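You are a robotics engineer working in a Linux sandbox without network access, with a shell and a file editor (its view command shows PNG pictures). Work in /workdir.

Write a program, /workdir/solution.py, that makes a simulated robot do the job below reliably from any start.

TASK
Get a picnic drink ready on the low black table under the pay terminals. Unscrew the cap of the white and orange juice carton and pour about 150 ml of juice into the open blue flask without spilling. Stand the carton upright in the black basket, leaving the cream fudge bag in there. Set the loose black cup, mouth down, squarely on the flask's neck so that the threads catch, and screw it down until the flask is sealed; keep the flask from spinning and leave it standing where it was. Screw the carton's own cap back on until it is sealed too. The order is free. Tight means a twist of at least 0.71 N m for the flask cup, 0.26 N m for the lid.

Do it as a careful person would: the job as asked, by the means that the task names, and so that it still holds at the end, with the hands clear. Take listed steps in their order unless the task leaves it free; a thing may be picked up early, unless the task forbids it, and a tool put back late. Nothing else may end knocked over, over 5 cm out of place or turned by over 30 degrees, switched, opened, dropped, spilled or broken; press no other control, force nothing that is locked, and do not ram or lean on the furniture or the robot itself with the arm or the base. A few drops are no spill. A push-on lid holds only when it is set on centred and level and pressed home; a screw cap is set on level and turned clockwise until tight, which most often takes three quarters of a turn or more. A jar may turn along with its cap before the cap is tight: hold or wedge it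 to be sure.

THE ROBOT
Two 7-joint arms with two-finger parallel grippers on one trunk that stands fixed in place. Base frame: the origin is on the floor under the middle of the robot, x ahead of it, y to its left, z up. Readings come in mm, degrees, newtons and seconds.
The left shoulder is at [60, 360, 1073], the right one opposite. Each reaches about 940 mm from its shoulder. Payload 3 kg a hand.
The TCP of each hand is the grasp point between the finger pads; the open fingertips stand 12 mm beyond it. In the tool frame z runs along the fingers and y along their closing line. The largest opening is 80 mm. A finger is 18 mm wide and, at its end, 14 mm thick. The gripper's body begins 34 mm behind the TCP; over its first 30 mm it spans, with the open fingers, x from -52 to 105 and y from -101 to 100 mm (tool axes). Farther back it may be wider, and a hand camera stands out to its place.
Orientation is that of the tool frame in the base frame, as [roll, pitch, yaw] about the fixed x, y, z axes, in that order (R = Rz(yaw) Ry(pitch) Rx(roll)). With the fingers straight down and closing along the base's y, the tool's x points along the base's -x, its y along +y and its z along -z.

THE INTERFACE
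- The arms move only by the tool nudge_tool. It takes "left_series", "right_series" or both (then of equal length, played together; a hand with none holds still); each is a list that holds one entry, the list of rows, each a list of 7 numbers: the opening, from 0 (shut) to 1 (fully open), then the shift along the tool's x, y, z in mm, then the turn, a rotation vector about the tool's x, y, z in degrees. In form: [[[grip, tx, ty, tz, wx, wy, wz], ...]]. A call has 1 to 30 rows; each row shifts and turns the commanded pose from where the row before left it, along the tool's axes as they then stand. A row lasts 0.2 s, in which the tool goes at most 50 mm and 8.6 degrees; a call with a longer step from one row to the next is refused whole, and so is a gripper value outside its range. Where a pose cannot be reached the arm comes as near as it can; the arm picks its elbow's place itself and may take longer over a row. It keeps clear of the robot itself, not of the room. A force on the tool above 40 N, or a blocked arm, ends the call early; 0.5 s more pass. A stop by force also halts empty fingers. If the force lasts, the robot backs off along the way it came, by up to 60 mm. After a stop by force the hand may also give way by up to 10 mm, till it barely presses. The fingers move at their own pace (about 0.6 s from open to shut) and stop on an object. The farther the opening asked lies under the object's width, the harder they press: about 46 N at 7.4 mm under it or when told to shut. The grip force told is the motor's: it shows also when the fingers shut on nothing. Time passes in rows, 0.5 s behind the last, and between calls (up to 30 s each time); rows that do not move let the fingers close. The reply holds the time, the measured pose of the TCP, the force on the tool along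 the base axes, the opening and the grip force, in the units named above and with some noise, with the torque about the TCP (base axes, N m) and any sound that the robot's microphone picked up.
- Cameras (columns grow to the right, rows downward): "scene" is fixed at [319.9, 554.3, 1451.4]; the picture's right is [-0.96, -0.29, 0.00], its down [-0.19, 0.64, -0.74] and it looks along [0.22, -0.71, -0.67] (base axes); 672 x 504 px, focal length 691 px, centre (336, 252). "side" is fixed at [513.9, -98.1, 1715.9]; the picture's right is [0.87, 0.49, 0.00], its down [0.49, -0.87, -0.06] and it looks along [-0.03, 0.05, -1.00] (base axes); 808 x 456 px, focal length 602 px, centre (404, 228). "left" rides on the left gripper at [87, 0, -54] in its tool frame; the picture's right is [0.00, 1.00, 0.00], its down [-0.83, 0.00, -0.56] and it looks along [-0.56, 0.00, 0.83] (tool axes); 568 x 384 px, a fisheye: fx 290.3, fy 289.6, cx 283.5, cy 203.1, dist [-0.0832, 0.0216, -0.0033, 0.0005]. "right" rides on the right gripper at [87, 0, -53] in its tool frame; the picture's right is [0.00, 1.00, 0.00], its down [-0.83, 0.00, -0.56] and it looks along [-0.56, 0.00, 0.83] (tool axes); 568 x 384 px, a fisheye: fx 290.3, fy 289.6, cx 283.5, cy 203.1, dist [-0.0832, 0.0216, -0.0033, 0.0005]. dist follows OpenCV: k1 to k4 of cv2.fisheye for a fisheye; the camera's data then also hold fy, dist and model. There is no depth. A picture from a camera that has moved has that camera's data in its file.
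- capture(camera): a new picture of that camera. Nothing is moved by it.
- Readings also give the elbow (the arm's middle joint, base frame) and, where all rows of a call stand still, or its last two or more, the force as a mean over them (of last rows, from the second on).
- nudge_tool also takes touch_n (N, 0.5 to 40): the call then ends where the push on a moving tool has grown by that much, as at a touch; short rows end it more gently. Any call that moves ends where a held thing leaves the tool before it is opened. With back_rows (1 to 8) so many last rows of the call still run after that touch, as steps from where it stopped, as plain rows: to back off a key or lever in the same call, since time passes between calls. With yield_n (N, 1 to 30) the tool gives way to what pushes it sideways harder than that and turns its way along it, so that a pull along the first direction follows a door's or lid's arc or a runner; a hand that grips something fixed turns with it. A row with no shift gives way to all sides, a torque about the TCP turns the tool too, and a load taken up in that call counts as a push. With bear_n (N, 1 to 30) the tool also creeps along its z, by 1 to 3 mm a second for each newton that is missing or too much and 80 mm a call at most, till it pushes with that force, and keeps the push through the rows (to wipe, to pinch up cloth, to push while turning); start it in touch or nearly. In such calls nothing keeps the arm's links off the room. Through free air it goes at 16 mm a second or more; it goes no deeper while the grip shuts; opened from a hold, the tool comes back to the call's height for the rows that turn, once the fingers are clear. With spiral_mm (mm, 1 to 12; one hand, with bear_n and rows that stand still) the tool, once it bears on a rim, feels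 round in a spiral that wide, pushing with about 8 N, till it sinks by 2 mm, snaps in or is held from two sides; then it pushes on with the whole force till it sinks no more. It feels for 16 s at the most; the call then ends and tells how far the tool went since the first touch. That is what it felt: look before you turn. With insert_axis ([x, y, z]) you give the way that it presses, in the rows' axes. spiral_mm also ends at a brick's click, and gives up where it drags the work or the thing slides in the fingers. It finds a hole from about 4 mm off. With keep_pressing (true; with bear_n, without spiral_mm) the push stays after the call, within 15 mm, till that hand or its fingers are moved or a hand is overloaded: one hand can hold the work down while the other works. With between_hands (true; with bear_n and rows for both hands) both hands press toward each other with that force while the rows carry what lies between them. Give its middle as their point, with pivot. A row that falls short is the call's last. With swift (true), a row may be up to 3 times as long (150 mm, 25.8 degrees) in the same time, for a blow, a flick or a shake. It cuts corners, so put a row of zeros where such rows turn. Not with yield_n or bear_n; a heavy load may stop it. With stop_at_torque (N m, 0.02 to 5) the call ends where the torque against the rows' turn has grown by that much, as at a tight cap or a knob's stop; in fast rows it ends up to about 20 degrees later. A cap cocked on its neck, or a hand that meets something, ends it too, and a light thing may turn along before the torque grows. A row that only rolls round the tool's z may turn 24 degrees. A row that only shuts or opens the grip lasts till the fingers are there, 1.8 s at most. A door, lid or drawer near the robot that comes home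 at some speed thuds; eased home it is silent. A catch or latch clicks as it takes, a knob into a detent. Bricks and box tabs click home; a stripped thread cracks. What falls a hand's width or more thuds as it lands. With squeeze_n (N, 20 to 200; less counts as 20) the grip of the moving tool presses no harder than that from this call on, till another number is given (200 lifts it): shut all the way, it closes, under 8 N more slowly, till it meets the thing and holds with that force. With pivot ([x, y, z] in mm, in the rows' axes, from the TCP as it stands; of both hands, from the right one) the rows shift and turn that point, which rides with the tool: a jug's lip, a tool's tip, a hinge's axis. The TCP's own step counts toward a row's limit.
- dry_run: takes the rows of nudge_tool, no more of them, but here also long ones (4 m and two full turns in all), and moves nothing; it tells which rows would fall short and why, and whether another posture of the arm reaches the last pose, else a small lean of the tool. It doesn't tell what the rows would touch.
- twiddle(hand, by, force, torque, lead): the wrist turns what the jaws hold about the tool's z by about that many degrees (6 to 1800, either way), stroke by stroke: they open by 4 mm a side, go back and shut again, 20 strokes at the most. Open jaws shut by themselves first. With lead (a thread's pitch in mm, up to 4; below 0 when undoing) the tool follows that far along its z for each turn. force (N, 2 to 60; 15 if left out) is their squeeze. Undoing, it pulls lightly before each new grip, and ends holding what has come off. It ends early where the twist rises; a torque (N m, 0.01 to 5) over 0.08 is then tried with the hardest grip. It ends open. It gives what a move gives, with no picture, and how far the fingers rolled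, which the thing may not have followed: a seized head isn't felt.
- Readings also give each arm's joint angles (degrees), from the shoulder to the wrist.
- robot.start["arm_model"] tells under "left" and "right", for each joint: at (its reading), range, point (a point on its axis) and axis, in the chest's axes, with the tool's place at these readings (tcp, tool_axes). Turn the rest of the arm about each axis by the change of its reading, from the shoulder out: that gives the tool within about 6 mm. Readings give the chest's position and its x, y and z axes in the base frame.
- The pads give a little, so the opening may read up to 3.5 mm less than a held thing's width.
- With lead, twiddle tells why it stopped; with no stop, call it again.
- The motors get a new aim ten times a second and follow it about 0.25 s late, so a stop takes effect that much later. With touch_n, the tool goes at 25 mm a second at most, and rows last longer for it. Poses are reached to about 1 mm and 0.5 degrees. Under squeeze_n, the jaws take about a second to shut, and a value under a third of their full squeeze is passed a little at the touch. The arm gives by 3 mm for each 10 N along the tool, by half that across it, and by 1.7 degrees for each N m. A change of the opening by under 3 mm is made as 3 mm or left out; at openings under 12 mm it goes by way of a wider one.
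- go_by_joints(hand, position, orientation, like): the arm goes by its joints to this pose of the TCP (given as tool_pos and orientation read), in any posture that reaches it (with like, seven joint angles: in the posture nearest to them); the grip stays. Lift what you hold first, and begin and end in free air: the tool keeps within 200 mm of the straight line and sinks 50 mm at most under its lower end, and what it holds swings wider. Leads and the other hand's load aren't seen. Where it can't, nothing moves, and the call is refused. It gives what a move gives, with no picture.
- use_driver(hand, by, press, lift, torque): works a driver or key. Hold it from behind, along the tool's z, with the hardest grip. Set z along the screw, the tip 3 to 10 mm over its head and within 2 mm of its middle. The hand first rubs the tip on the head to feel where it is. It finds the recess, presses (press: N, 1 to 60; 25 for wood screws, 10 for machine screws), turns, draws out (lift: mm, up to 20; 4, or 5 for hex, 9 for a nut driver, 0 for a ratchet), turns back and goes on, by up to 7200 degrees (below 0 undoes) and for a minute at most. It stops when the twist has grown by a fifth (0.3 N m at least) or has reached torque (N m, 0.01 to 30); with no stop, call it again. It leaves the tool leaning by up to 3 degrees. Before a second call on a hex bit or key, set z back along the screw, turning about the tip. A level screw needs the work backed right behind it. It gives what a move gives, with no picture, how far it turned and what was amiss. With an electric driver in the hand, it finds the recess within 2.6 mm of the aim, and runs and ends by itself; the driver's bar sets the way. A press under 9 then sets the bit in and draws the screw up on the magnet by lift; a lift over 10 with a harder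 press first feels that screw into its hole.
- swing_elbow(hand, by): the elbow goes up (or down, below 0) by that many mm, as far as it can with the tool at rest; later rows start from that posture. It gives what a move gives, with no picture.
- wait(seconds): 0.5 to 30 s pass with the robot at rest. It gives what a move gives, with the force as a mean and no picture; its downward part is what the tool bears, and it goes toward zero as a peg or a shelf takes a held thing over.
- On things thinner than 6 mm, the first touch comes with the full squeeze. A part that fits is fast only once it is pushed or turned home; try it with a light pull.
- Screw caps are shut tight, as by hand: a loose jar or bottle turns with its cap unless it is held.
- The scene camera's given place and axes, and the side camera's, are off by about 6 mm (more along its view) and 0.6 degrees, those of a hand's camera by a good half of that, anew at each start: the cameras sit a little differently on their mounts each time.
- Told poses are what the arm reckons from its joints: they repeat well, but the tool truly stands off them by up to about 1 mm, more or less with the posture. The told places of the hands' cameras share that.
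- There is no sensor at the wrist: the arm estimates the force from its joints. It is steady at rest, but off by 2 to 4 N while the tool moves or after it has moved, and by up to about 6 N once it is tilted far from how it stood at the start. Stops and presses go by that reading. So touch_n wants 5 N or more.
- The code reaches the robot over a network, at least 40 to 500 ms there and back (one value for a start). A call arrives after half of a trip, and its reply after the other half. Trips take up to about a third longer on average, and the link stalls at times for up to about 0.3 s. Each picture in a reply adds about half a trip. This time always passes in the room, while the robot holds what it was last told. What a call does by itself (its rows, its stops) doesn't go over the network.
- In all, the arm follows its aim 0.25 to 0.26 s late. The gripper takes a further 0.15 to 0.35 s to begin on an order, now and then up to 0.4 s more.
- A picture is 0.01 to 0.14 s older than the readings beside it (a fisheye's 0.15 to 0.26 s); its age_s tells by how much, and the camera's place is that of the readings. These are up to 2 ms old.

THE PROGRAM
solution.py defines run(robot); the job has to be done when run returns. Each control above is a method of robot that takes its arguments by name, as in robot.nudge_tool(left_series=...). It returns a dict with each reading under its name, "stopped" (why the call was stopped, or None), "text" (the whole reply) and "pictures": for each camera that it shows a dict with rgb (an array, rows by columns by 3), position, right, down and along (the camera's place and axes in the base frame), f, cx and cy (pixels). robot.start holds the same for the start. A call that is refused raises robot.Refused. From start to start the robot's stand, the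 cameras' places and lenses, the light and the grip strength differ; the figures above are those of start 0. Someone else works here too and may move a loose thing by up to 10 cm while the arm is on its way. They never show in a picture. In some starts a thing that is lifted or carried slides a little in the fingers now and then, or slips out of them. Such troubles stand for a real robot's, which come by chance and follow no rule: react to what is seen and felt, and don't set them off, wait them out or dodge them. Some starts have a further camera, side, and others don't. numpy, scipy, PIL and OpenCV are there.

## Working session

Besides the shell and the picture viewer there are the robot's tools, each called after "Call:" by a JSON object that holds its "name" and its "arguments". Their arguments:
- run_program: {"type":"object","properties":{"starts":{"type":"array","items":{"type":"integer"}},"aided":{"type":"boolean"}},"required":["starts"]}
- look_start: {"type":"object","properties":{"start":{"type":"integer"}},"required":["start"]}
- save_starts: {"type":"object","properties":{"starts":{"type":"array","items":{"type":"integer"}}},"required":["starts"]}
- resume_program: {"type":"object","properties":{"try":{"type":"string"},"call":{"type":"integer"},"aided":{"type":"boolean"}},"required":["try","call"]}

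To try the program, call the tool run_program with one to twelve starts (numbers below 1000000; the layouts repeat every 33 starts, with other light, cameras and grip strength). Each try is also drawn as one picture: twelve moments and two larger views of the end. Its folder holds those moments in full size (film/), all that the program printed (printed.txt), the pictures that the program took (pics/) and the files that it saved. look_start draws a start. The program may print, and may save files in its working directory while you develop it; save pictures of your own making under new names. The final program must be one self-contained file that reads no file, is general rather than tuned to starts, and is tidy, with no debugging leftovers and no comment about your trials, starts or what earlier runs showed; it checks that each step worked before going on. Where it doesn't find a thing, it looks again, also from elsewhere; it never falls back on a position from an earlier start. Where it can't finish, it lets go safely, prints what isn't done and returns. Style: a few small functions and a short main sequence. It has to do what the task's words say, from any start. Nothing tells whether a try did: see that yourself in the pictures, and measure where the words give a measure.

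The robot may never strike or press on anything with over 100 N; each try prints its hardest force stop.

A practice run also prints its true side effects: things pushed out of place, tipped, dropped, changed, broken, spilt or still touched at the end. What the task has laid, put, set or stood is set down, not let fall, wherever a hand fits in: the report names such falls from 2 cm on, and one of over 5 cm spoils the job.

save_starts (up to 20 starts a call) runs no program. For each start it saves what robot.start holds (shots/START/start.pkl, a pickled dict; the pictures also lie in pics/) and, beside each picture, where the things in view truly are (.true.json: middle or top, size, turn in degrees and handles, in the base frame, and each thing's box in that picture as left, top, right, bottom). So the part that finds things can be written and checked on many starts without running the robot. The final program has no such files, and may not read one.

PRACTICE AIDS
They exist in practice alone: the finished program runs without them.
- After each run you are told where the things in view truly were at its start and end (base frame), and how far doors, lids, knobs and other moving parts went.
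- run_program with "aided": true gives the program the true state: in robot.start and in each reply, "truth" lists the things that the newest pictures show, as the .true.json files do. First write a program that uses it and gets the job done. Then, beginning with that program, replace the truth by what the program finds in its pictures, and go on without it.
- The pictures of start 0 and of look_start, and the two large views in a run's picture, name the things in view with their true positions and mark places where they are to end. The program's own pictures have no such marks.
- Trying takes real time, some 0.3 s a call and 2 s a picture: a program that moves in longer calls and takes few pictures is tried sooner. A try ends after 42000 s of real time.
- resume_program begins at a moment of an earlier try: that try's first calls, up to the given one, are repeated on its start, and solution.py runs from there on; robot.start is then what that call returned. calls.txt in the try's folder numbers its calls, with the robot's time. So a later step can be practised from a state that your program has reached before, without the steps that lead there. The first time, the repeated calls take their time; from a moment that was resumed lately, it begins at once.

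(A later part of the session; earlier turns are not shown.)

Call:
{"name": "run_program", "arguments": {"starts": [212,213,214,215,216,217,218,219,220,221,222,223], "aided": false}}

```text
start 212: the program ran to its end; ended at 478 s after 263 calls; force stops 0; side effects: none; picture: runs/028_start212/film.png
truly, at the start (base frame, mm): juice carton middle [570.0, 130.0, 672.0], turned 180.0 degrees; vacuum flask middle [619.0, -145.0, 682.0], turned -180.0 degrees; black plastic basket top [693.0, 56.0, 558.0], turned -101.0 degrees; left terminal finish key middle [616.0, -211.0, 1010.0], slid to -0.0 (shut 0.0, open 3.0); left terminal remove key middle [625.0, -183.0, 1010.0], slid to -0.0 (shut 0.0, open 3.0); left terminal cancel key middle [634.0, -156.0, 1010.0], slid to -0.0 (shut 0.0, open 3.0); right terminal cancel key middle [531.0, -469.0, 1010.0], slid to -0.0 (shut 0.0, open 3.0); right terminal remove key middle [522.0, -497.0, 1010.0], slid to -0.0 (shut 0.0, open 3.0); right terminal finish key middle [513.0, -524.0, 1010.0], slid to -0.0 (shut 0.0, open 3.0); lid middle [570.0, 130.0, 787.0], turned 180.0 degrees
truly, at the end (base frame, mm): juice carton middle [692.0, 73.0, 676.0], turned 169.0 degrees; vacuum flask middle [622.0, -142.0, 682.0], turned 173.0 degrees; black plastic basket top [693.0, 56.0, 558.0], turned -101.0 degrees; flask cup middle [622.0, -142.0, 787.0], turned 173.0 degrees; lid middle [692.0, 73.0, 791.0], turned 69.0 degrees; left terminal cancel key middle [634.0, -156.0, 1010.0], slid to -0.0 (shut 0.0, open 3.0); left terminal remove key middle [625.0, -183.0, 1010.0], slid to -0.0 (shut 0.0, open 3.0); left terminal finish key middle [616.0, -211.0, 1010.0], slid to -0.0 (shut 0.0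, open 3.0); fudge bag middle [681.0, -21.0, 604.0], turned -99.0 degrees; laminated offer sheet middle [612.0, 5.0, 555.0], turned -100.0 degrees; black plastic basket middle [693.0, 56.0, 598.0], turned -105.0 degrees; right terminal cancel key middle [531.0, -469.0, 1010.0], slid to -0.0 (shut 0.0, open 3.0); right terminal remove key middle [522.0, -497.0, 1010.0], slid to -0.0 (shut 0.0, open 3.0)
truly, parts that move: left terminal finish key slides from 0 (shut) to 3 (open) mm: -0 at the start, -0 to -0 on the way, -0 at the end; left terminal remove key slides from 0 (shut) to 3 (open) mm: -0 at the start, -0 to -0 on the way, -0 at the end; left terminal cancel key slides from 0 (shut) to 3 (open) mm: -0 at the start, -0 to -0 on the way, -0 at the end; right terminal cancel key slides from 0 (shut) to 3 (open) mm: -0 at the start, -0 to -0 on the way, -0 at the end; right terminal remove key slides from 0 (shut) to 3 (open) mm: -0 at the start, -0 to -0 on the way, -0 at the end; right terminal finish key slides from 0 (shut) to 3 (open) mm: -0 at the start, -0 to -0 on the way, -0 at the end
gauge 130; level 136; gauge 150; level 152; Poured about 151 ml.
turned 368
Done: the juice is in the flask, the carton is in the basket, and both are sealed.

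start 213: the program ran to its end; ended at 442 s after 265 calls; force stops 0; side effects: none; picture: runs/028_start213/film.png
truly, at the start (base frame, mm): juice carton middle [570.0, 80.0, 672.0], turned 180.0 degrees; vacuum flask middle [619.0, -195.0, 682.0], turned -180.0 degrees; black plastic basket top [693.0, 6.0, 558.0], turned -101.0 degrees; left terminal finish key middle [616.0, -261.0, 1010.0], slid to -0.0 (shut 0.0, open 3.0); left terminal remove key middle [625.0, -233.0, 1010.0], slid to -0.0 (shut 0.0, open 3.0); left terminal cancel key middle [634.0, -206.0, 1010.0], slid to -0.0 (shut 0.0, open 3.0); right terminal cancel key middle [531.0, -519.0, 1010.0], slid to -0.0 (shut 0.0, open 3.0); right terminal remove key middle [522.0, -547.0, 1010.0], slid to -0.0 (shut 0.0, open 3.0); lid middle [570.0, 80.0, 787.0], turned 180.0 degrees
truly, at the end (base frame, mm): juice carton middle [701.0, 26.0, 676.0], turned 169.0 degrees; vacuum flask middle [618.0, -194.0, 682.0], turned 174.0 degrees; black plastic basket top [693.0, 6.0, 558.0], turned -100.0 degrees; flask cup middle [618.0, -194.0, 787.0], turned 174.0 degrees; lid middle [701.0, 26.0, 791.0], turned 83.0 degrees; left terminal cancel key middle [634.0, -206.0, 1010.0], slid to -0.0 (shut 0.0, open 3.0); left terminal remove key middle [625.0, -233.0, 1010.0], slid to -0.0 (shut 0.0, open 3.0); left terminal finish key middle [616.0, -261.0, 1010.0], slid to -0.0 (shut 0.0, open 3.0); fudge bag middle [681.0, -71.0, 604.0], turned -99.0 degrees; laminated offer sheet middle [612.0, -45.0, 555.0], turned -100.0 degrees; black plastic basket middle [693.0, 6.0, 598.0], turned -104.0 degrees; right terminal cancel key middle [531.0, -519.0, 1010.0], slid to -0.0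 (shut 0.0, open 3.0); right terminal remove key middle [522.0, -547.0, 1010.0], slid to -0.0 (shut 0.0, open 3.0)
truly, parts that move: left terminal finish key slides from 0 (shut) to 3 (open) mm: -0 at the start, -0 to -0 on the way, -0 at the end; left terminal remove key slides from 0 (shut) to 3 (open) mm: -0 at the start, -0 to -0 on the way, -0 at the end; left terminal cancel key slides from 0 (shut) to 3 (open) mm: -0 at the start, -0 to -0 on the way, -0 at the end; right terminal cancel key slides from 0 (shut) to 3 (open) mm: -0 at the start, -0 to -0 on the way, -0 at the end; right terminal remove key slides from 0 (shut) to 3 (open) mm: -0 at the start, -0 to -0 on the way, -0 at the end; right terminal finish key slides from 0 (shut) to 3 (open) mm: -0 at the start, -0 to -0 on the way, -0 at the end
gauge 131; level 116; gauge 150; level 152; Poured about 151 ml.
turned 371
Done: the juice is in the flask, the carton is in the basket, and both are sealed.

start 214: the program ran to its end; ended at 459 s after 272 calls; force stops 0; side effects: none; picture: runs/028_start214/film.png
truly, at the start (base frame, mm): juice carton middle [570.0, 180.0, 672.0], turned 180.0 degrees; vacuum flask middle [619.0, -95.0, 682.0], turned 180.0 degrees; black plastic basket top [693.0, 106.0, 558.0], turned -101.0 degrees; left terminal finish key middle [616.0, -161.0, 1010.0], slid to -0.0 (shut 0.0, open 3.0); left terminal remove key middle [625.0, -133.0, 1010.0], slid to -0.0 (shut 0.0, open 3.0); left terminal cancel key middle [634.0, -106.0, 1010.0], slid to -0.0 (shut 0.0, open 3.0); right terminal cancel key middle [531.0, -419.0, 1010.0], slid to -0.0 (shut 0.0, open 3.0); right terminal remove key middle [521.0, -447.0, 1010.0], slid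 to -0.0 (shut 0.0, open 3.0); right terminal finish key middle [512.0, -474.0, 1010.0], slid to -0.0 (shut 0.0, open 3.0); lid middle [570.0, 180.0, 787.0], turned 180.0 degrees
truly, at the end (base frame, mm): juice carton middle [699.0, 124.0, 676.0], turned 169.0 degrees; vacuum flask middle [621.0, -96.0, 682.0], turned 173.0 degrees; black plastic basket top [693.0, 106.0, 558.0], turned -101.0 degrees; flask cup middle [621.0, -96.0, 787.0], turned 173.0 degrees; lid middle [699.0, 124.0, 791.0], turned 84.0 degrees; left terminal cancel key middle [634.0, -106.0, 1010.0], slid to -0.0 (shut 0.0, open 3.0); left terminal remove key middle [625.0, -133.0, 1010.0], slid to -0.0 (shut 0.0, open 3.0); left terminal finish key middle [616.0, -161.0, 1010.0], slid to -0.0 (shut 0.0, open 3.0); fudge bag middle [681.0, 29.0, 604.0], turned -99.0 degrees; laminated offer sheet middle [612.0, 55.0, 555.0], turned -101.0 degrees; black plastic basket middle [693.0, 106.0, 598.0], turned -105.0 degrees; right terminal cancel key middle [531.0, -419.0, 1010.0], slid to -0.0 (shut 0.0, open 3.0); right terminal remove key middle [521.0, -447.0, 1010.0], slid to -0.0 (shut 0.0, open 3.0)
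truly, parts that move: left terminal finish key slides from 0 (shut) to 3 (open) mm: -0 at the start, -0 to -0 on the way, -0 at the end; left terminal remove key slides from 0 (shut) to 3 (open) mm: -0 at the start, -0 to -0 on the way, -0 at the end; left terminal cancel key slides from 0 (shut) to 3 (open) mm: -0 at the start, -0 to -0 on the way, -0 at the end; right terminal cancel key slides from 0 (shut) to 3 (open) mm: -0 at the start, -0 to -0 on the way, -0 at the end; right terminal remove key slides from 0 (shut) to 3 (open) mm: -0 at the start, -0 to -0 on the way, -0 at the end; right terminal finish key slides from 0 (shut) to 3 (open) mm: -0 at the start, -0 to -0 on the way, -0 at the end
gauge 130; level 120; gauge 151; level 153; Poured about 152 ml.
turned 369
Done: the juice is in the flask, the carton is in the basket, and both are sealed.

start 215: the program ran to its end; ended at 405 s after 238 calls; force stops 0; side effects: none; picture: runs/028_start215/film.png
truly, at the start (base frame, mm): juice carton middle [570.0, 130.0, 672.0], turned 180.0 degrees; vacuum flask middle [619.0, -145.0, 682.0], turned -180.0 degrees; black plastic basket top [693.0, 56.0, 558.0], turned -101.0 degrees; left terminal finish key middle [616.0, -211.0, 1010.0], slid to -0.0 (shut 0.0, open 3.0); left terminal remove key middle [625.0, -183.0, 1010.0], slid to -0.0 (shut 0.0, open 3.0); left terminal cancel key middle [634.0, -156.0, 1010.0], slid to -0.0 (shut 0.0, open 3.0); right terminal cancel key middle [531.0, -469.0, 1010.0], slid to -0.0 (shut 0.0, open 3.0); right terminal remove key middle [522.0, -497.0, 1010.0], slid to -0.0 (shut 0.0, open 3.0); right terminal finish key middle [513.0, -524.0, 1010.0], slid to -0.0 (shut 0.0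, open 3.0); lid middle [570.0, 130.0, 787.0], turned 180.0 degrees
truly, at the end (base frame, mm): juice carton middle [695.0, 76.0, 676.0], turned 169.0 degrees; vacuum flask middle [623.0, -144.0, 682.0], turned 172.0 degrees; black plastic basket top [693.0, 56.0, 558.0], turned -101.0 degrees; flask cup middle [623.0, -144.0, 787.0], turned 171.0 degrees; lid middle [695.0, 76.0, 791.0], turned 83.0 degrees; left terminal cancel key middle [634.0, -156.0, 1010.0], slid to -0.0 (shut 0.0, open 3.0); left terminal remove key middle [625.0, -183.0, 1010.0], slid to -0.0 (shut 0.0, open 3.0); left terminal finish key middle [616.0, -211.0, 1010.0], slid to -0.0 (shut 0.0, open 3.0); fudge bag middle [681.0, -21.0, 604.0], turned -99.0 degrees; laminated offer sheet middle [612.0, 5.0, 555.0], turned -101.0 degrees; black plastic basket middle [693.0, 56.0, 598.0], turned -105.0 degrees; right terminal cancel key middle [531.0, -469.0, 1010.0], slid to -0.0 (shut 0.0, open 3.0); right terminal remove key middle [522.0, -497.0, 1010.0], slid to -0.0 (shut 0.0, open 3.0)
truly, parts that move: left terminal finish key slides from 0 (shut) to 3 (open) mm: -0 at the start, -0 to -0 on the way, -0 at the end; left terminal remove key slides from 0 (shut) to 3 (open) mm: -0 at the start, -0 to -0 on the way, -0 at the end; left terminal cancel key slides from 0 (shut) to 3 (open) mm: -0 at the start, -0 to -0 on the way, -0 at the end; right terminal cancel key slides from 0 (shut) to 3 (open) mm: -0 at the start, -0 to -0 on the way, -0 at the end; right terminal remove key slides from 0 (shut) to 3 (open) mm: -0 at the start, -0 to -0 on the way, -0 at the end; right terminal finish key slides from 0 (shut) to 3 (open) mm: -0 at the start, -0 to -0 on the way, -0 at the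 end
gauge 130; level 142; Poured about 142 ml.
turned 369
Done: the juice is in the flask, the carton is in the basket, and both are sealed.

start 216: the program ran to its end; ended at 516 s after 258 calls; force stops 0; side effects: none; picture: runs/028_start216/film.png
truly, at the start (base frame, mm): juice carton middle [570.0, 80.0, 672.0], turned 180.0 degrees; vacuum flask middle [619.0, -195.0, 682.0], turned 180.0 degrees; black plastic basket top [693.0, 6.0, 558.0], turned -101.0 degrees; left terminal finish key middle [616.0, -261.0, 1010.0], slid to -0.0 (shut 0.0, open 3.0); left terminal remove key middle [625.0, -233.0, 1010.0], slid to -0.0 (shut 0.0, open 3.0); left terminal cancel key middle [634.0, -206.0, 1010.0], slid to -0.0 (shut 0.0, open 3.0); right terminal cancel key middle [531.0, -519.0, 1010.0], slid to -0.0 (shut 0.0, open 3.0); lid middle [570.0, 80.0, 787.0], turned 180.0 degrees; right terminal remove key middle [521.0, -547.0, 1010.0], slid to -0.0 (shut 0.0, open 3.0); right terminal finish key middle [512.0, -574.0, 1010.0], slid to -0.0 (shut 0.0, open 3.0)
truly, at the end (base frame, mm): juice carton middle [697.0, 24.0, 676.0], turned 170.0 degrees; vacuum flask middle [622.0, -194.0, 682.0], turned 174.0 degrees; black plastic basket top [693.0, 6.0, 558.0], turned -101.0 degrees; flask cup middle [622.0, -194.0, 787.0], turned 173.0 degrees; lid middle [697.0, 24.0, 791.0], turned 84.0 degrees; left terminal cancel key middle [634.0, -206.0, 1010.0], slid to -0.0 (shut 0.0, open 3.0); left terminal remove key middle [625.0, -233.0, 1010.0], slid to -0.0 (shut 0.0, open 3.0); left terminal finish key middle [616.0, -261.0, 1010.0], slid to -0.0 (shut 0.0, open 3.0); fudge bag middle [681.0, -71.0, 604.0], turned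 -99.0 degrees; laminated offer sheet middle [612.0, -45.0, 555.0], turned -100.0 degrees; black plastic basket middle [693.0, 6.0, 598.0], turned -105.0 degrees; right terminal cancel key middle [531.0, -519.0, 1010.0], slid to -0.0 (shut 0.0, open 3.0); right terminal remove key middle [521.0, -547.0, 1010.0], slid to -0.0 (shut 0.0, open 3.0)
truly, parts that move: left terminal finish key slides from 0 (shut) to 3 (open) mm: -0 at the start, -0 to -0 on the way, -0 at the end; left terminal remove key slides from 0 (shut) to 3 (open) mm: -0 at the start, -0 to -0 on the way, -0 at the end; left terminal cancel key slides from 0 (shut) to 3 (open) mm: -0 at the start, -0 to -0 on the way, -0 at the end; right terminal cancel key slides from 0 (shut) to 3 (open) mm: -0 at the start, -0 to -0 on the way, -0 at the end; right terminal remove key slides from 0 (shut) to 3 (open) mm: -0 at the start, -0 to -0 on the way, -0 at the end; right terminal finish key slides from 0 (shut) to 3 (open) mm: -0 at the start, -0 to -0 on the way, -0 at the end
gauge 130; level 142; gauge 150; level 153; Poured about 152 ml.
turned 371
Done: the juice is in the flask, the carton is in the basket, and both are sealed.

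start 217: the program ran to its end; ended at 426 s after 267 calls; force stops 0; side effects: none; picture: runs/028_start217/film.png
truly, at the start (base frame, mm): juice carton middle [570.0, 180.0, 672.0], turned 180.0 degrees; vacuum flask middle [619.0, -95.0, 682.0], turned 180.0 degrees; black plastic basket top [693.0, 106.0, 558.0], turned -101.0 degrees; left terminal finish key middle [616.0, -161.0, 1010.0], slid to -0.0 (shut 0.0, open 3.0); left terminal remove key middle [625.0, -133.0, 1010.0], slid to -0.0 (shut 0.0, open 3.0); left terminal cancel key middle [634.0, -106.0, 1010.0], slid to -0.0 (shut 0.0, open 3.0); right terminal cancel key middle [531.0, -419.0, 1010.0], slid to -0.0 (shut 0.0, open 3.0); right terminal remove key middle [521.0, -447.0, 1010.0], slid to -0.0 (shut 0.0, open 3.0); right terminal finish key middle [512.0, -474.0, 1010.0], slid to -0.0 (shut 0.0, open 3.0); lid middle [570.0, 180.0, 787.0], turned 180.0 degrees
truly, at the end (base frame, mm): juice carton middle [694.0, 121.0, 676.0], turned 169.0 degrees; vacuum flask middle [617.0, -100.0, 682.0], turned 175.0 degrees; black plastic basket top [693.0, 106.0, 558.0], turned -101.0 degrees; flask cup middle [617.0, -100.0, 787.0], turned 174.0 degrees; lid middle [694.0, 121.0, 791.0], turned 74.0 degrees; left terminal cancel key middle [634.0, -106.0, 1010.0], slid to -0.0 (shut 0.0, open 3.0); left terminal remove key middle [625.0, -133.0, 1010.0], slid to -0.0 (shut 0.0, open 3.0); left terminal finish key middle [616.0, -161.0, 1010.0], slid to -0.0 (shut 0.0, open 3.0); fudge bag middle [681.0, 29.0, 604.0], turned -99.0 degrees; laminated offer sheet middle [612.0, 55.0, 555.0], turned -101.0 degrees; black plastic basket middle [693.0, 106.0,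 598.0], turned -105.0 degrees; right terminal cancel key middle [531.0, -419.0, 1010.0], slid to -0.0 (shut 0.0, open 3.0); right terminal remove key middle [521.0, -447.0, 1010.0], slid to -0.0 (shut 0.0, open 3.0)
truly, parts that move: left terminal finish key slides from 0 (shut) to 3 (open) mm: -0 at the start, -0 to -0 on the way, -0 at the end; left terminal remove key slides from 0 (shut) to 3 (open) mm: -0 at the start, -0 to -0 on the way, -0 at the end; left terminal cancel key slides from 0 (shut) to 3 (open) mm: -0 at the start, -0 to -0 on the way, -0 at the end; right terminal cancel key slides from 0 (shut) to 3 (open) mm: -0 at the start, -0 to -0 on the way, -0 at the end; right terminal remove key slides from 0 (shut) to 3 (open) mm: -0 at the start, -0 to -0 on the way, -0 at the end; right terminal finish key slides from 0 (shut) to 3 (open) mm: -0 at the start, -0 to -0 on the way, -0 at the end
gauge 131; level 126; gauge 150; level 155; Poured about 152 ml.
turned 370
Done: the juice is in the flask, the carton is in the basket, and both are sealed.

start 218: the program ran to its end; ended at 442 s after 269 calls; force stops 0; side effects: none; picture: runs/028_start218/film.png
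truly, at the start (base frame, mm): juice carton middle [570.0, 130.0, 672.0], turned -180.0 degrees; vacuum flask middle [619.0, -145.0, 682.0], turned -180.0 degrees; black plastic basket top [693.0, 56.0, 558.0], turned -101.0 degrees; left terminal finish key middle [616.0, -211.0, 1010.0], slid to -0.0 (shut 0.0, open 3.0); left terminal remove key middle [625.0, -183.0, 1010.0], slid to -0.0 (shut 0.0, open 3.0); left terminal cancel key middle [634.0, -156.0, 1010.0], slid to -0.0 (shut 0.0, open 3.0); lid middle [570.0, 130.0, 787.0], turned -180.0 degrees; right terminal cancel key middle [531.0, -469.0, 1010.0], slid to -0.0 (shut 0.0, open 3.0); right terminal remove key middle [522.0, -497.0, 1010.0], slid to -0.0 (shut 0.0, open 3.0); right terminal finish key middle [513.0, -524.0, 1010.0], slid to -0.0 (shut 0.0, open 3.0)
truly, at the end (base frame, mm): juice carton middle [695.0, 71.0, 676.0], turned 169.0 degrees; vacuum flask middle [619.0, -144.0, 682.0], turned 174.0 degrees; black plastic basket top [693.0, 56.0, 558.0], turned -101.0 degrees; flask cup middle [619.0, -144.0, 787.0], turned 174.0 degrees; lid middle [695.0, 71.0, 791.0], turned 85.0 degrees; left terminal cancel key middle [634.0, -156.0, 1010.0], slid to -0.0 (shut 0.0, open 3.0); left terminal remove key middle [625.0, -183.0, 1010.0], slid to -0.0 (shut 0.0, open 3.0); left terminal finish key middle [616.0, -211.0, 1010.0], slid to -0.0 (shut 0.0, open 3.0); fudge bag middle [681.0, -20.0, 604.0], turned -99.0 degrees; laminated offer sheet middle [612.0, 5.0, 555.0], turned -100.0 degrees; black plastic basket middle [693.0, 56.0, 598.0], turned -105.0 degrees; crumpled carrier bag middle [545.0, -46.0, 353.0], its own corners [[473.0, -141.0, 323.0], [571.0, -161.0, 350.0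], [638.0, 41.0, 353.0], [521.0, 73.0, 323.0]], 62% lying open; right terminal cancel key middle [531.0, -469.0, 1010.0], slid to -0.0 (shut 0.0, open 3.0); right terminal remove key middle [522.0, -497.0, 1010.0], slid to -0.0 (shut 0.0, open 3.0)
truly, parts that move: left terminal finish key slides from 0 (shut) to 3 (open) mm: -0 at the start, -0 to -0 on the way, -0 at the end; left terminal remove key slides from 0 (shut) to 3 (open) mm: -0 at the start, -0 to -0 on the way, -0 at the end; left terminal cancel key slides from 0 (shut) to 3 (open) mm: -0 at the start, -0 to -0 on the way, -0 at the end; right terminal cancel key slides from 0 (shut) to 3 (open) mm: -0 at the start, -0 to -0 on the way, -0 at the end; right terminal remove key slides from 0 (shut) to 3 (open) mm: -0 at the start, -0 to -0 on the way, -0 at the end; right terminal finish key slides from 0 (shut) to 3 (open) mm: -0 at the start, -0 to -0 on the way, -0 at the end
gauge 130; level 125; gauge 150; level 151; Poured about 151 ml.
turned 371
Done: the juice is in the flask, the carton is in the basket, and both are sealed.

start 219: the program ran to its end; ended at 486 s after 265 calls; force stops 0; side effects: none; picture: runs/028_start219/film.png
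truly, at the start (base frame, mm): juice carton middle [570.0, 80.0, 672.0], turned 180.0 degrees; vacuum flask middle [619.0, -195.0, 682.0], turned 180.0 degrees; black plastic basket top [693.0, 6.0, 558.0], turned -101.0 degrees; left terminal finish key middle [616.0, -261.0, 1010.0], slid to -0.0 (shut 0.0, open 3.0); left terminal remove key middle [625.0, -233.0, 1010.0], slid to -0.0 (shut 0.0, open 3.0); left terminal cancel key middle [634.0, -206.0, 1010.0], slid to -0.0 (shut 0.0, open 3.0); right terminal cancel key middle [531.0, -519.0, 1010.0], slid to -0.0 (shut 0.0, open 3.0); right terminal remove key middle [521.0, -547.0, 1010.0], slid to -0.0 (shut 0.0, open 3.0); lid middle [570.0, 80.0, 787.0], turned 180.0 degrees; right terminal finish key middle [512.0, -574.0, 1010.0], slid to -0.0 (shut 0.0, open 3.0)
truly, at the end (base frame, mm): juice carton middle [699.0, 24.0, 676.0], turned 169.0 degrees; vacuum flask middle [621.0, -195.0, 682.0], turned 174.0 degrees; black plastic basket top [693.0, 6.0, 558.0], turned -101.0 degrees; flask cup middle [621.0, -195.0, 787.0], turned 174.0 degrees; lid middle [699.0, 24.0, 791.0], turned 86.0 degrees; left terminal cancel key middle [634.0, -206.0, 1010.0], slid to -0.0 (shut 0.0, open 3.0); left terminal remove key middle [625.0, -233.0, 1010.0], slid to -0.0 (shut 0.0, open 3.0); left terminal finish key middle [616.0, -261.0, 1010.0], slid to -0.0 (shut 0.0, open 3.0); fudge bag middle [681.0, -71.0, 604.0], turned -99.0 degrees; laminated offer sheet middle [612.0, -45.0, 555.0], turned -101.0 degrees; black plastic basket middle [693.0, 6.0, 598.0], turned -105.0 degrees; right terminal cancel key middle [531.0, -519.0, 1010.0], slid to -0.0 (shut 0.0, open 3.0); right terminal remove key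 middle [521.0, -547.0, 1010.0], slid to -0.0 (shut 0.0, open 3.0)
truly, parts that move: left terminal finish key slides from 0 (shut) to 3 (open) mm: -0 at the start, -0 to -0 on the way, -0 at the end; left terminal remove key slides from 0 (shut) to 3 (open) mm: -0 at the start, -0 to -0 on the way, -0 at the end; left terminal cancel key slides from 0 (shut) to 3 (open) mm: -0 at the start, -0 to -0 on the way, -0 at the end; right terminal cancel key slides from 0 (shut) to 3 (open) mm: -0 at the start, -0 to -0 on the way, -0 at the end; right terminal remove key slides from 0 (shut) to 3 (open) mm: -0 at the start, -0 to -0 on the way, -0 at the end; right terminal finish key slides from 0 (shut) to 3 (open) mm: -0 at the start, -0 to -0 on the way, -0 at the end
gauge 130; level 119; gauge 150; level 154; Poured about 152 ml.
turned 372
Done: the juice is in the flask, the carton is in the basket, and both are sealed.

start 220: the program ran to its end; ended at 470 s after 266 calls; force stops 0; side effects: none; picture: runs/028_start220/film.png
truly, at the start (base frame, mm): juice carton middle [570.0, 180.0, 672.0], turned 180.0 degrees; vacuum flask middle [619.0, -95.0, 682.0], turned 180.0 degrees; black plastic basket top [693.0, 106.0, 558.0], turned -101.0 degrees; left terminal finish key middle [616.0, -161.0, 1010.0], slid to -0.0 (shut 0.0, open 3.0); left terminal remove key middle [625.0, -133.0, 1010.0], slid to -0.0 (shut 0.0, open 3.0); left terminal cancel key middle [634.0, -106.0, 1010.0], slid to -0.0 (shut 0.0, open 3.0); right terminal cancel key middle [531.0, -419.0, 1010.0], slid to -0.0 (shut 0.0, open 3.0); right terminal remove key middle [521.0, -447.0, 1010.0], slid to -0.0 (shut 0.0, open 3.0); right terminal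 finish key middle [512.0, -474.0, 1010.0], slid to -0.0 (shut 0.0, open 3.0); lid middle [570.0, 180.0, 787.0], turned 180.0 degrees
truly, at the end (base frame, mm): juice carton middle [699.0, 119.0, 676.0], turned 170.0 degrees; vacuum flask middle [619.0, -96.0, 682.0], turned 174.0 degrees; black plastic basket top [693.0, 106.0, 558.0], turned -101.0 degrees; flask cup middle [619.0, -96.0, 787.0], turned 174.0 degrees; lid middle [699.0, 119.0, 791.0], turned 70.0 degrees; left terminal cancel key middle [634.0, -106.0, 1010.0], slid to -0.0 (shut 0.0, open 3.0); left terminal remove key middle [625.0, -133.0, 1010.0], slid to -0.0 (shut 0.0, open 3.0); left terminal finish key middle [616.0, -161.0, 1010.0], slid to -0.0 (shut 0.0, open 3.0); fudge bag middle [681.0, 29.0, 604.0], turned -99.0 degrees; laminated offer sheet middle [612.0, 55.0, 555.0], turned -101.0 degrees; black plastic basket middle [693.0, 106.0, 598.0], turned -105.0 degrees; right terminal cancel key middle [531.0, -419.0, 1010.0], slid to -0.0 (shut 0.0, open 3.0); right terminal remove key middle [521.0, -447.0, 1010.0], slid to -0.0 (shut 0.0, open 3.0)
truly, parts that move: left terminal finish key slides from 0 (shut) to 3 (open) mm: -0 at the start, -0 to -0 on the way, -0 at the end; left terminal remove key slides from 0 (shut) to 3 (open) mm: -0 at the start, -0 to -0 on the way, -0 at the end; left terminal cancel key slides from 0 (shut) to 3 (open) mm: -0 at the start, -0 to -0 on the way, -0 at the end; right terminal cancel key slides from 0 (shut) to 3 (open) mm: -0 at the start, -0 to -0 on the way, -0 at the end; right terminal remove key slides from 0 (shut) to 3 (open) mm: -0 at the start, -0 to -0 on the way, -0 at the end; right terminal finish key slides from 0 (shut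) to 3 (open) mm: -0 at the start, -0 to -0 on the way, -0 at the end
gauge 130; level 119; gauge 150; level 148; Poured about 149 ml.
turned 371
Done: the juice is in the flask, the carton is in the basket, and both are sealed.

start 221: the program ran to its end; ended at 495 s after 272 calls; force stops 0; side effects: none; picture: runs/028_start221/film.png
truly, at the start (base frame, mm): juice carton middle [570.0, 130.0, 672.0], turned 180.0 degrees; vacuum flask middle [619.0, -145.0, 682.0], turned 180.0 degrees; black plastic basket top [693.0, 56.0, 558.0], turned -101.0 degrees; left terminal finish key middle [616.0, -211.0, 1010.0], slid to -0.0 (shut 0.0, open 3.0); left terminal remove key middle [625.0, -183.0, 1010.0], slid to -0.0 (shut 0.0, open 3.0); left terminal cancel key middle [634.0, -156.0, 1010.0], slid to -0.0 (shut 0.0, open 3.0); right terminal cancel key middle [531.0, -469.0, 1010.0], slid to -0.0 (shut 0.0, open 3.0); right terminal remove key middle [521.0, -497.0, 1010.0], slid to -0.0 (shut 0.0, open 3.0); right terminal finish key middle [512.0, -524.0, 1010.0], slid to -0.0 (shut 0.0, open 3.0); lid middle [570.0, 130.0, 787.0], turned 180.0 degrees
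truly, at the end (base frame, mm): juice carton middle [688.0, 74.0, 676.0], turned 169.0 degrees; vacuum flask middle [617.0, -147.0, 682.0], turned 174.0 degrees; black plastic basket top [693.0, 56.0, 558.0], turned -101.0 degrees; flask cup middle [617.0, -147.0, 788.0], turned 176.0 degrees; lid middle [688.0, 74.0, 791.0], turned 68.0 degrees; left terminal cancel key middle [634.0, -156.0, 1010.0], slid to -0.0 (shut 0.0, open 3.0); left terminal remove key middle [625.0, -183.0, 1010.0], slid to -0.0 (shut 0.0, open 3.0); left terminal finish key middle [616.0, -211.0, 1010.0], slid to -0.0 (shut 0.0, open 3.0); fudge bag middle [681.0, -21.0, 604.0], turned -99.0 degrees; laminated offer sheet middle [612.0, 5.0, 555.0], turned -101.0 degrees; black plastic basket middle [693.0, 56.0, 598.0], turned -105.0 degrees; right terminal cancel key middle [531.0, -469.0, 1010.0], slid to -0.0 (shut 0.0, open 3.0); right terminal remove key middle [521.0, -497.0, 1010.0], slid to -0.0 (shut 0.0, open 3.0)
truly, parts that move: left terminal finish key slides from 0 (shut) to 3 (open) mm: -0 at the start, -0 to -0 on the way, -0 at the end; left terminal remove key slides from 0 (shut) to 3 (open) mm: -0 at the start, -0 to -0 on the way, -0 at the end; left terminal cancel key slides from 0 (shut) to 3 (open) mm: -0 at the start, -0 to -0 on the way, -0 at the end; right terminal cancel key slides from 0 (shut) to 3 (open) mm: -0 at the start, -0 to -0 on the way, -0 at the end; right terminal remove key slides from 0 (shut) to 3 (open) mm: -0 at the start, -0 to -0 on the way, -0 at the end; right terminal finish key slides from 0 (shut) to 3 (open) mm: -0 at the start, -0 to -0 on the way, -0 at the end
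gauge 130; level 110; gauge 151; level 150; Poured about 150 ml.
turned 363
Done: the juice is in the flask, the carton is in the basket, and both are sealed.

start 222: the program ran to its end; ended at 433 s after 265 calls; force stops 0; side effects: none; picture: runs/028_start222/film.png
truly, at the start (base frame, mm): juice carton middle [570.0, 180.0, 672.0], turned 180.0 degrees; vacuum flask middle [619.0, -95.0, 682.0], turned 180.0 degrees; black plastic basket top [693.0, 106.0, 558.0], turned -101.0 degrees; left terminal finish key middle [616.0, -161.0, 1010.0], slid to -0.0 (shut 0.0, open 3.0); left terminal remove key middle [625.0, -133.0, 1010.0], slid to -0.0 (shut 0.0, open 3.0); left terminal cancel key middle [634.0, -106.0, 1010.0], slid to -0.0 (shut 0.0, open 3.0); right terminal cancel key middle [531.0, -419.0, 1010.0], slid to -0.0 (shut 0.0, open 3.0); right terminal remove key middle [521.0, -447.0, 1010.0], slid to -0.0 (shut 0.0, open 3.0); lid middle [570.0, 180.0, 787.0], turned 180.0 degrees; right terminal finish key middle [512.0, -474.0, 1010.0], slid to -0.0 (shut 0.0, open 3.0)
truly, at the end (base frame, mm): juice carton middle [694.0, 121.0, 676.0], turned 169.0 degrees; vacuum flask middle [619.0, -98.0, 682.0], turned 174.0 degrees; black plastic basket top [693.0, 106.0, 558.0], turned -101.0 degrees; flask cup middle [619.0, -98.0, 788.0], turned 178.0 degrees; lid middle [694.0, 121.0, 791.0], turned 84.0 degrees; left terminal cancel key middle [634.0, -106.0, 1010.0], slid to -0.0 (shut 0.0, open 3.0); left terminal remove key middle [625.0, -133.0, 1010.0], slid to -0.0 (shut 0.0, open 3.0); left terminal finish key middle [616.0, -161.0, 1010.0], slid to -0.0 (shut 0.0, open 3.0); fudge bag middle [681.0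, 29.0, 604.0], turned -99.0 degrees; laminated offer sheet middle [612.0, 55.0, 555.0], turned -101.0 degrees; black plastic basket middle [693.0, 106.0, 598.0], turned -105.0 degrees; right terminal cancel key middle [531.0, -419.0, 1010.0], slid to -0.0 (shut 0.0, open 3.0); right terminal remove key middle [521.0, -447.0, 1010.0], slid to -0.0 (shut 0.0, open 3.0)
truly, parts that move: left terminal finish key slides from 0 (shut) to 3 (open) mm: -0 at the start, -0 to -0 on the way, -0 at the end; left terminal remove key slides from 0 (shut) to 3 (open) mm: -0 at the start, -0 to -0 on the way, -0 at the end; left terminal cancel key slides from 0 (shut) to 3 (open) mm: -0 at the start, -0 to -0 on the way, -0 at the end; right terminal cancel key slides from 0 (shut) to 3 (open) mm: -0 at the start, -0 to -0 on the way, -0 at the end; right terminal remove key slides from 0 (shut) to 3 (open) mm: -0 at the start, -0 to -0 on the way, -0 at the end; right terminal finish key slides from 0 (shut) to 3 (open) mm: -0 at the start, -0 to -0 on the way, -0 at the end
gauge 130; level 124; gauge 151; level 150; Poured about 150 ml.
turned 365
Done: the juice is in the flask, the carton is in the basket, and both are sealed.

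start 223: the program ran to its end; ended at 469 s after 262 calls; force stops 0; side effects: none; picture: runs/028_start223/film.png
truly, at the start (base frame, mm): juice carton middle [570.0, 130.0, 672.0], turned 180.0 degrees; vacuum flask middle [619.0, -145.0, 682.0], turned 180.0 degrees; black plastic basket top [693.0, 56.0, 558.0], turned -101.0 degrees; left terminal finish key middle [616.0, -211.0, 1010.0], slid to -0.0 (shut 0.0, open 3.0); left terminal remove key middle [625.0, -183.0, 1010.0], slid to -0.0 (shut 0.0, open 3.0); left terminal cancel key middle [634.0, -156.0, 1010.0], slid to -0.0 (shut 0.0, open 3.0); right terminal cancel key middle [531.0, -469.0, 1010.0], slid to -0.0 (shut 0.0, open 3.0); right terminal remove key middle [521.0, -497.0, 1010.0], slid to -0.0 (shut 0.0, open 3.0); lid middle [570.0, 130.0, 787.0], turned 180.0 degrees; right terminal finish key middle [512.0, -524.0, 1010.0], slid to -0.0 (shut 0.0, open 3.0)
truly, at the end (base frame, mm): juice carton middle [700.0, 72.0, 676.0], turned 169.0 degrees; vacuum flask middle [618.0, -147.0, 682.0], turned 174.0 degrees; black plastic basket top [693.0, 56.0, 558.0], turned -101.0 degrees; flask cup middle [618.0, -147.0, 787.0], turned 174.0 degrees; lid middle [700.0, 72.0, 791.0], turned 81.0 degrees; left terminal cancel key middle [634.0, -156.0, 1010.0], slid to -0.0 (shut 0.0, open 3.0); left terminal remove key middle [625.0, -183.0, 1010.0], slid to -0.0 (shut 0.0, open 3.0); left terminal finish key middle [616.0, -211.0, 1010.0], slid to -0.0 (shut 0.0, open 3.0); fudge bag middle [681.0, -21.0, 604.0], turned -99.0 degrees; laminated offer sheet middle [612.0, 5.0, 555.0], turned -101.0 degrees; black plastic basket middle [693.0, 56.0, 598.0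], turned -105.0 degrees; right terminal cancel key middle [531.0, -469.0, 1010.0], slid to -0.0 (shut 0.0, open 3.0); right terminal remove key middle [521.0, -497.0, 1010.0], slid to -0.0 (shut 0.0, open 3.0)
truly, parts that move: left terminal finish key slides from 0 (shut) to 3 (open) mm: -0 at the start, -0 to -0 on the way, -0 at the end; left terminal remove key slides from 0 (shut) to 3 (open) mm: -0 at the start, -0 to -0 on the way, -0 at the end; left terminal cancel key slides from 0 (shut) to 3 (open) mm: -0 at the start, -0 to -0 on the way, -0 at the end; right terminal cancel key slides from 0 (shut) to 3 (open) mm: -0 at the start, -0 to -0 on the way, -0 at the end; right terminal remove key slides from 0 (shut) to 3 (open) mm: -0 at the start, -0 to -0 on the way, -0 at the end; right terminal finish key slides from 0 (shut) to 3 (open) mm: -0 at the start, -0 to -0 on the way, -0 at the end
gauge 130; level 117; gauge 151; level 151; Poured about 151 ml.
turned 371
Done: the juice is in the flask, the carton is in the basket, and both are sealed.
```

```bash
cd /workdir; ls; ls runs | tail -30; ls dev; wc -l solution.py dev/final.py dev/f_*.py
```

```text
__pycache__
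dev
pics
runs
shots
solution.py
start0
019_start111
020_start107
021_start107
022_start200
022_start201
022_start202
022_start203
022_start204
022_start205
022_start206
022_start207
022_start208
022_start209
022_start210
022_start211
024_start210
025_start203
026_start203
028_start212
028_start213
028_start214
028_start215
028_start216
028_start217
028_start218
028_start219
028_start220
028_start221
028_start222
028_start223
build.sh
bundle.pkl
bundle.py
c1.py
cal.py
data.py
draw.py
draw2.py
ds.py
e1.py
e2.py
e3.py
e4.py
e5.py
e6.py
e7.py
e8.py
e9.py
e9_solution.py
end015.png
end022.png
ev.py
ev2.py
f_bot.py
f_const.py
f_job.py
f_vis.py
final.py
g1.py
g2.py
g3.py
g4.py
g5.py
geo.py
h1.py
h2.py
h3.py
h4.py
h5.py
h6.py
h7.py
h8.py
j1.py
k1.py
kin.py
l1.py
l2.py
l3.py
l4.py
l5.py
l6.py
lg.sh
lib.py
m1.png
m2.png
m3.png
m4.png
m5.py
mk.sh
mm.py
mock.py
mont.py
n1.png
o1.txt
o2.txt
old
onset.png
peer017.png
peer018.png
peer018b.png
pm.py
pour015.png
pour015b.png
pour022.png
pourfit.py
poursim.py
pp.py
pq.py
pr.py
r12.py
s1.py
s10.py
s11.py
s12.py
s13.py
s2.py
s3.py
s4.py
s5.py
s6.py
s7.py
s8.py
s9.py
shapes.py
sim.py
summ.py
t1.py
t2.py
t3.py
t4.py
t5.py
t6.py
tune.py
v1.py
v2.py
v3.py
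v4.py
v5.py
v6.py
v7.py
v8.py
vis.py
w1.py
w2.py
w3.py
w4.py
w5.py
w6.py
w7.py
x_cal.py
x_dry.py
x_dump.py
x_log.py
x_look.py
x_redump.py
x_resume.py
x_weigh.py
  1065 solution.py
  1004 dev/final.py
   237 dev/f_bot.py
    30 dev/f_const.py
   414 dev/f_job.py
   323 dev/f_vis.py
  3073 total
```

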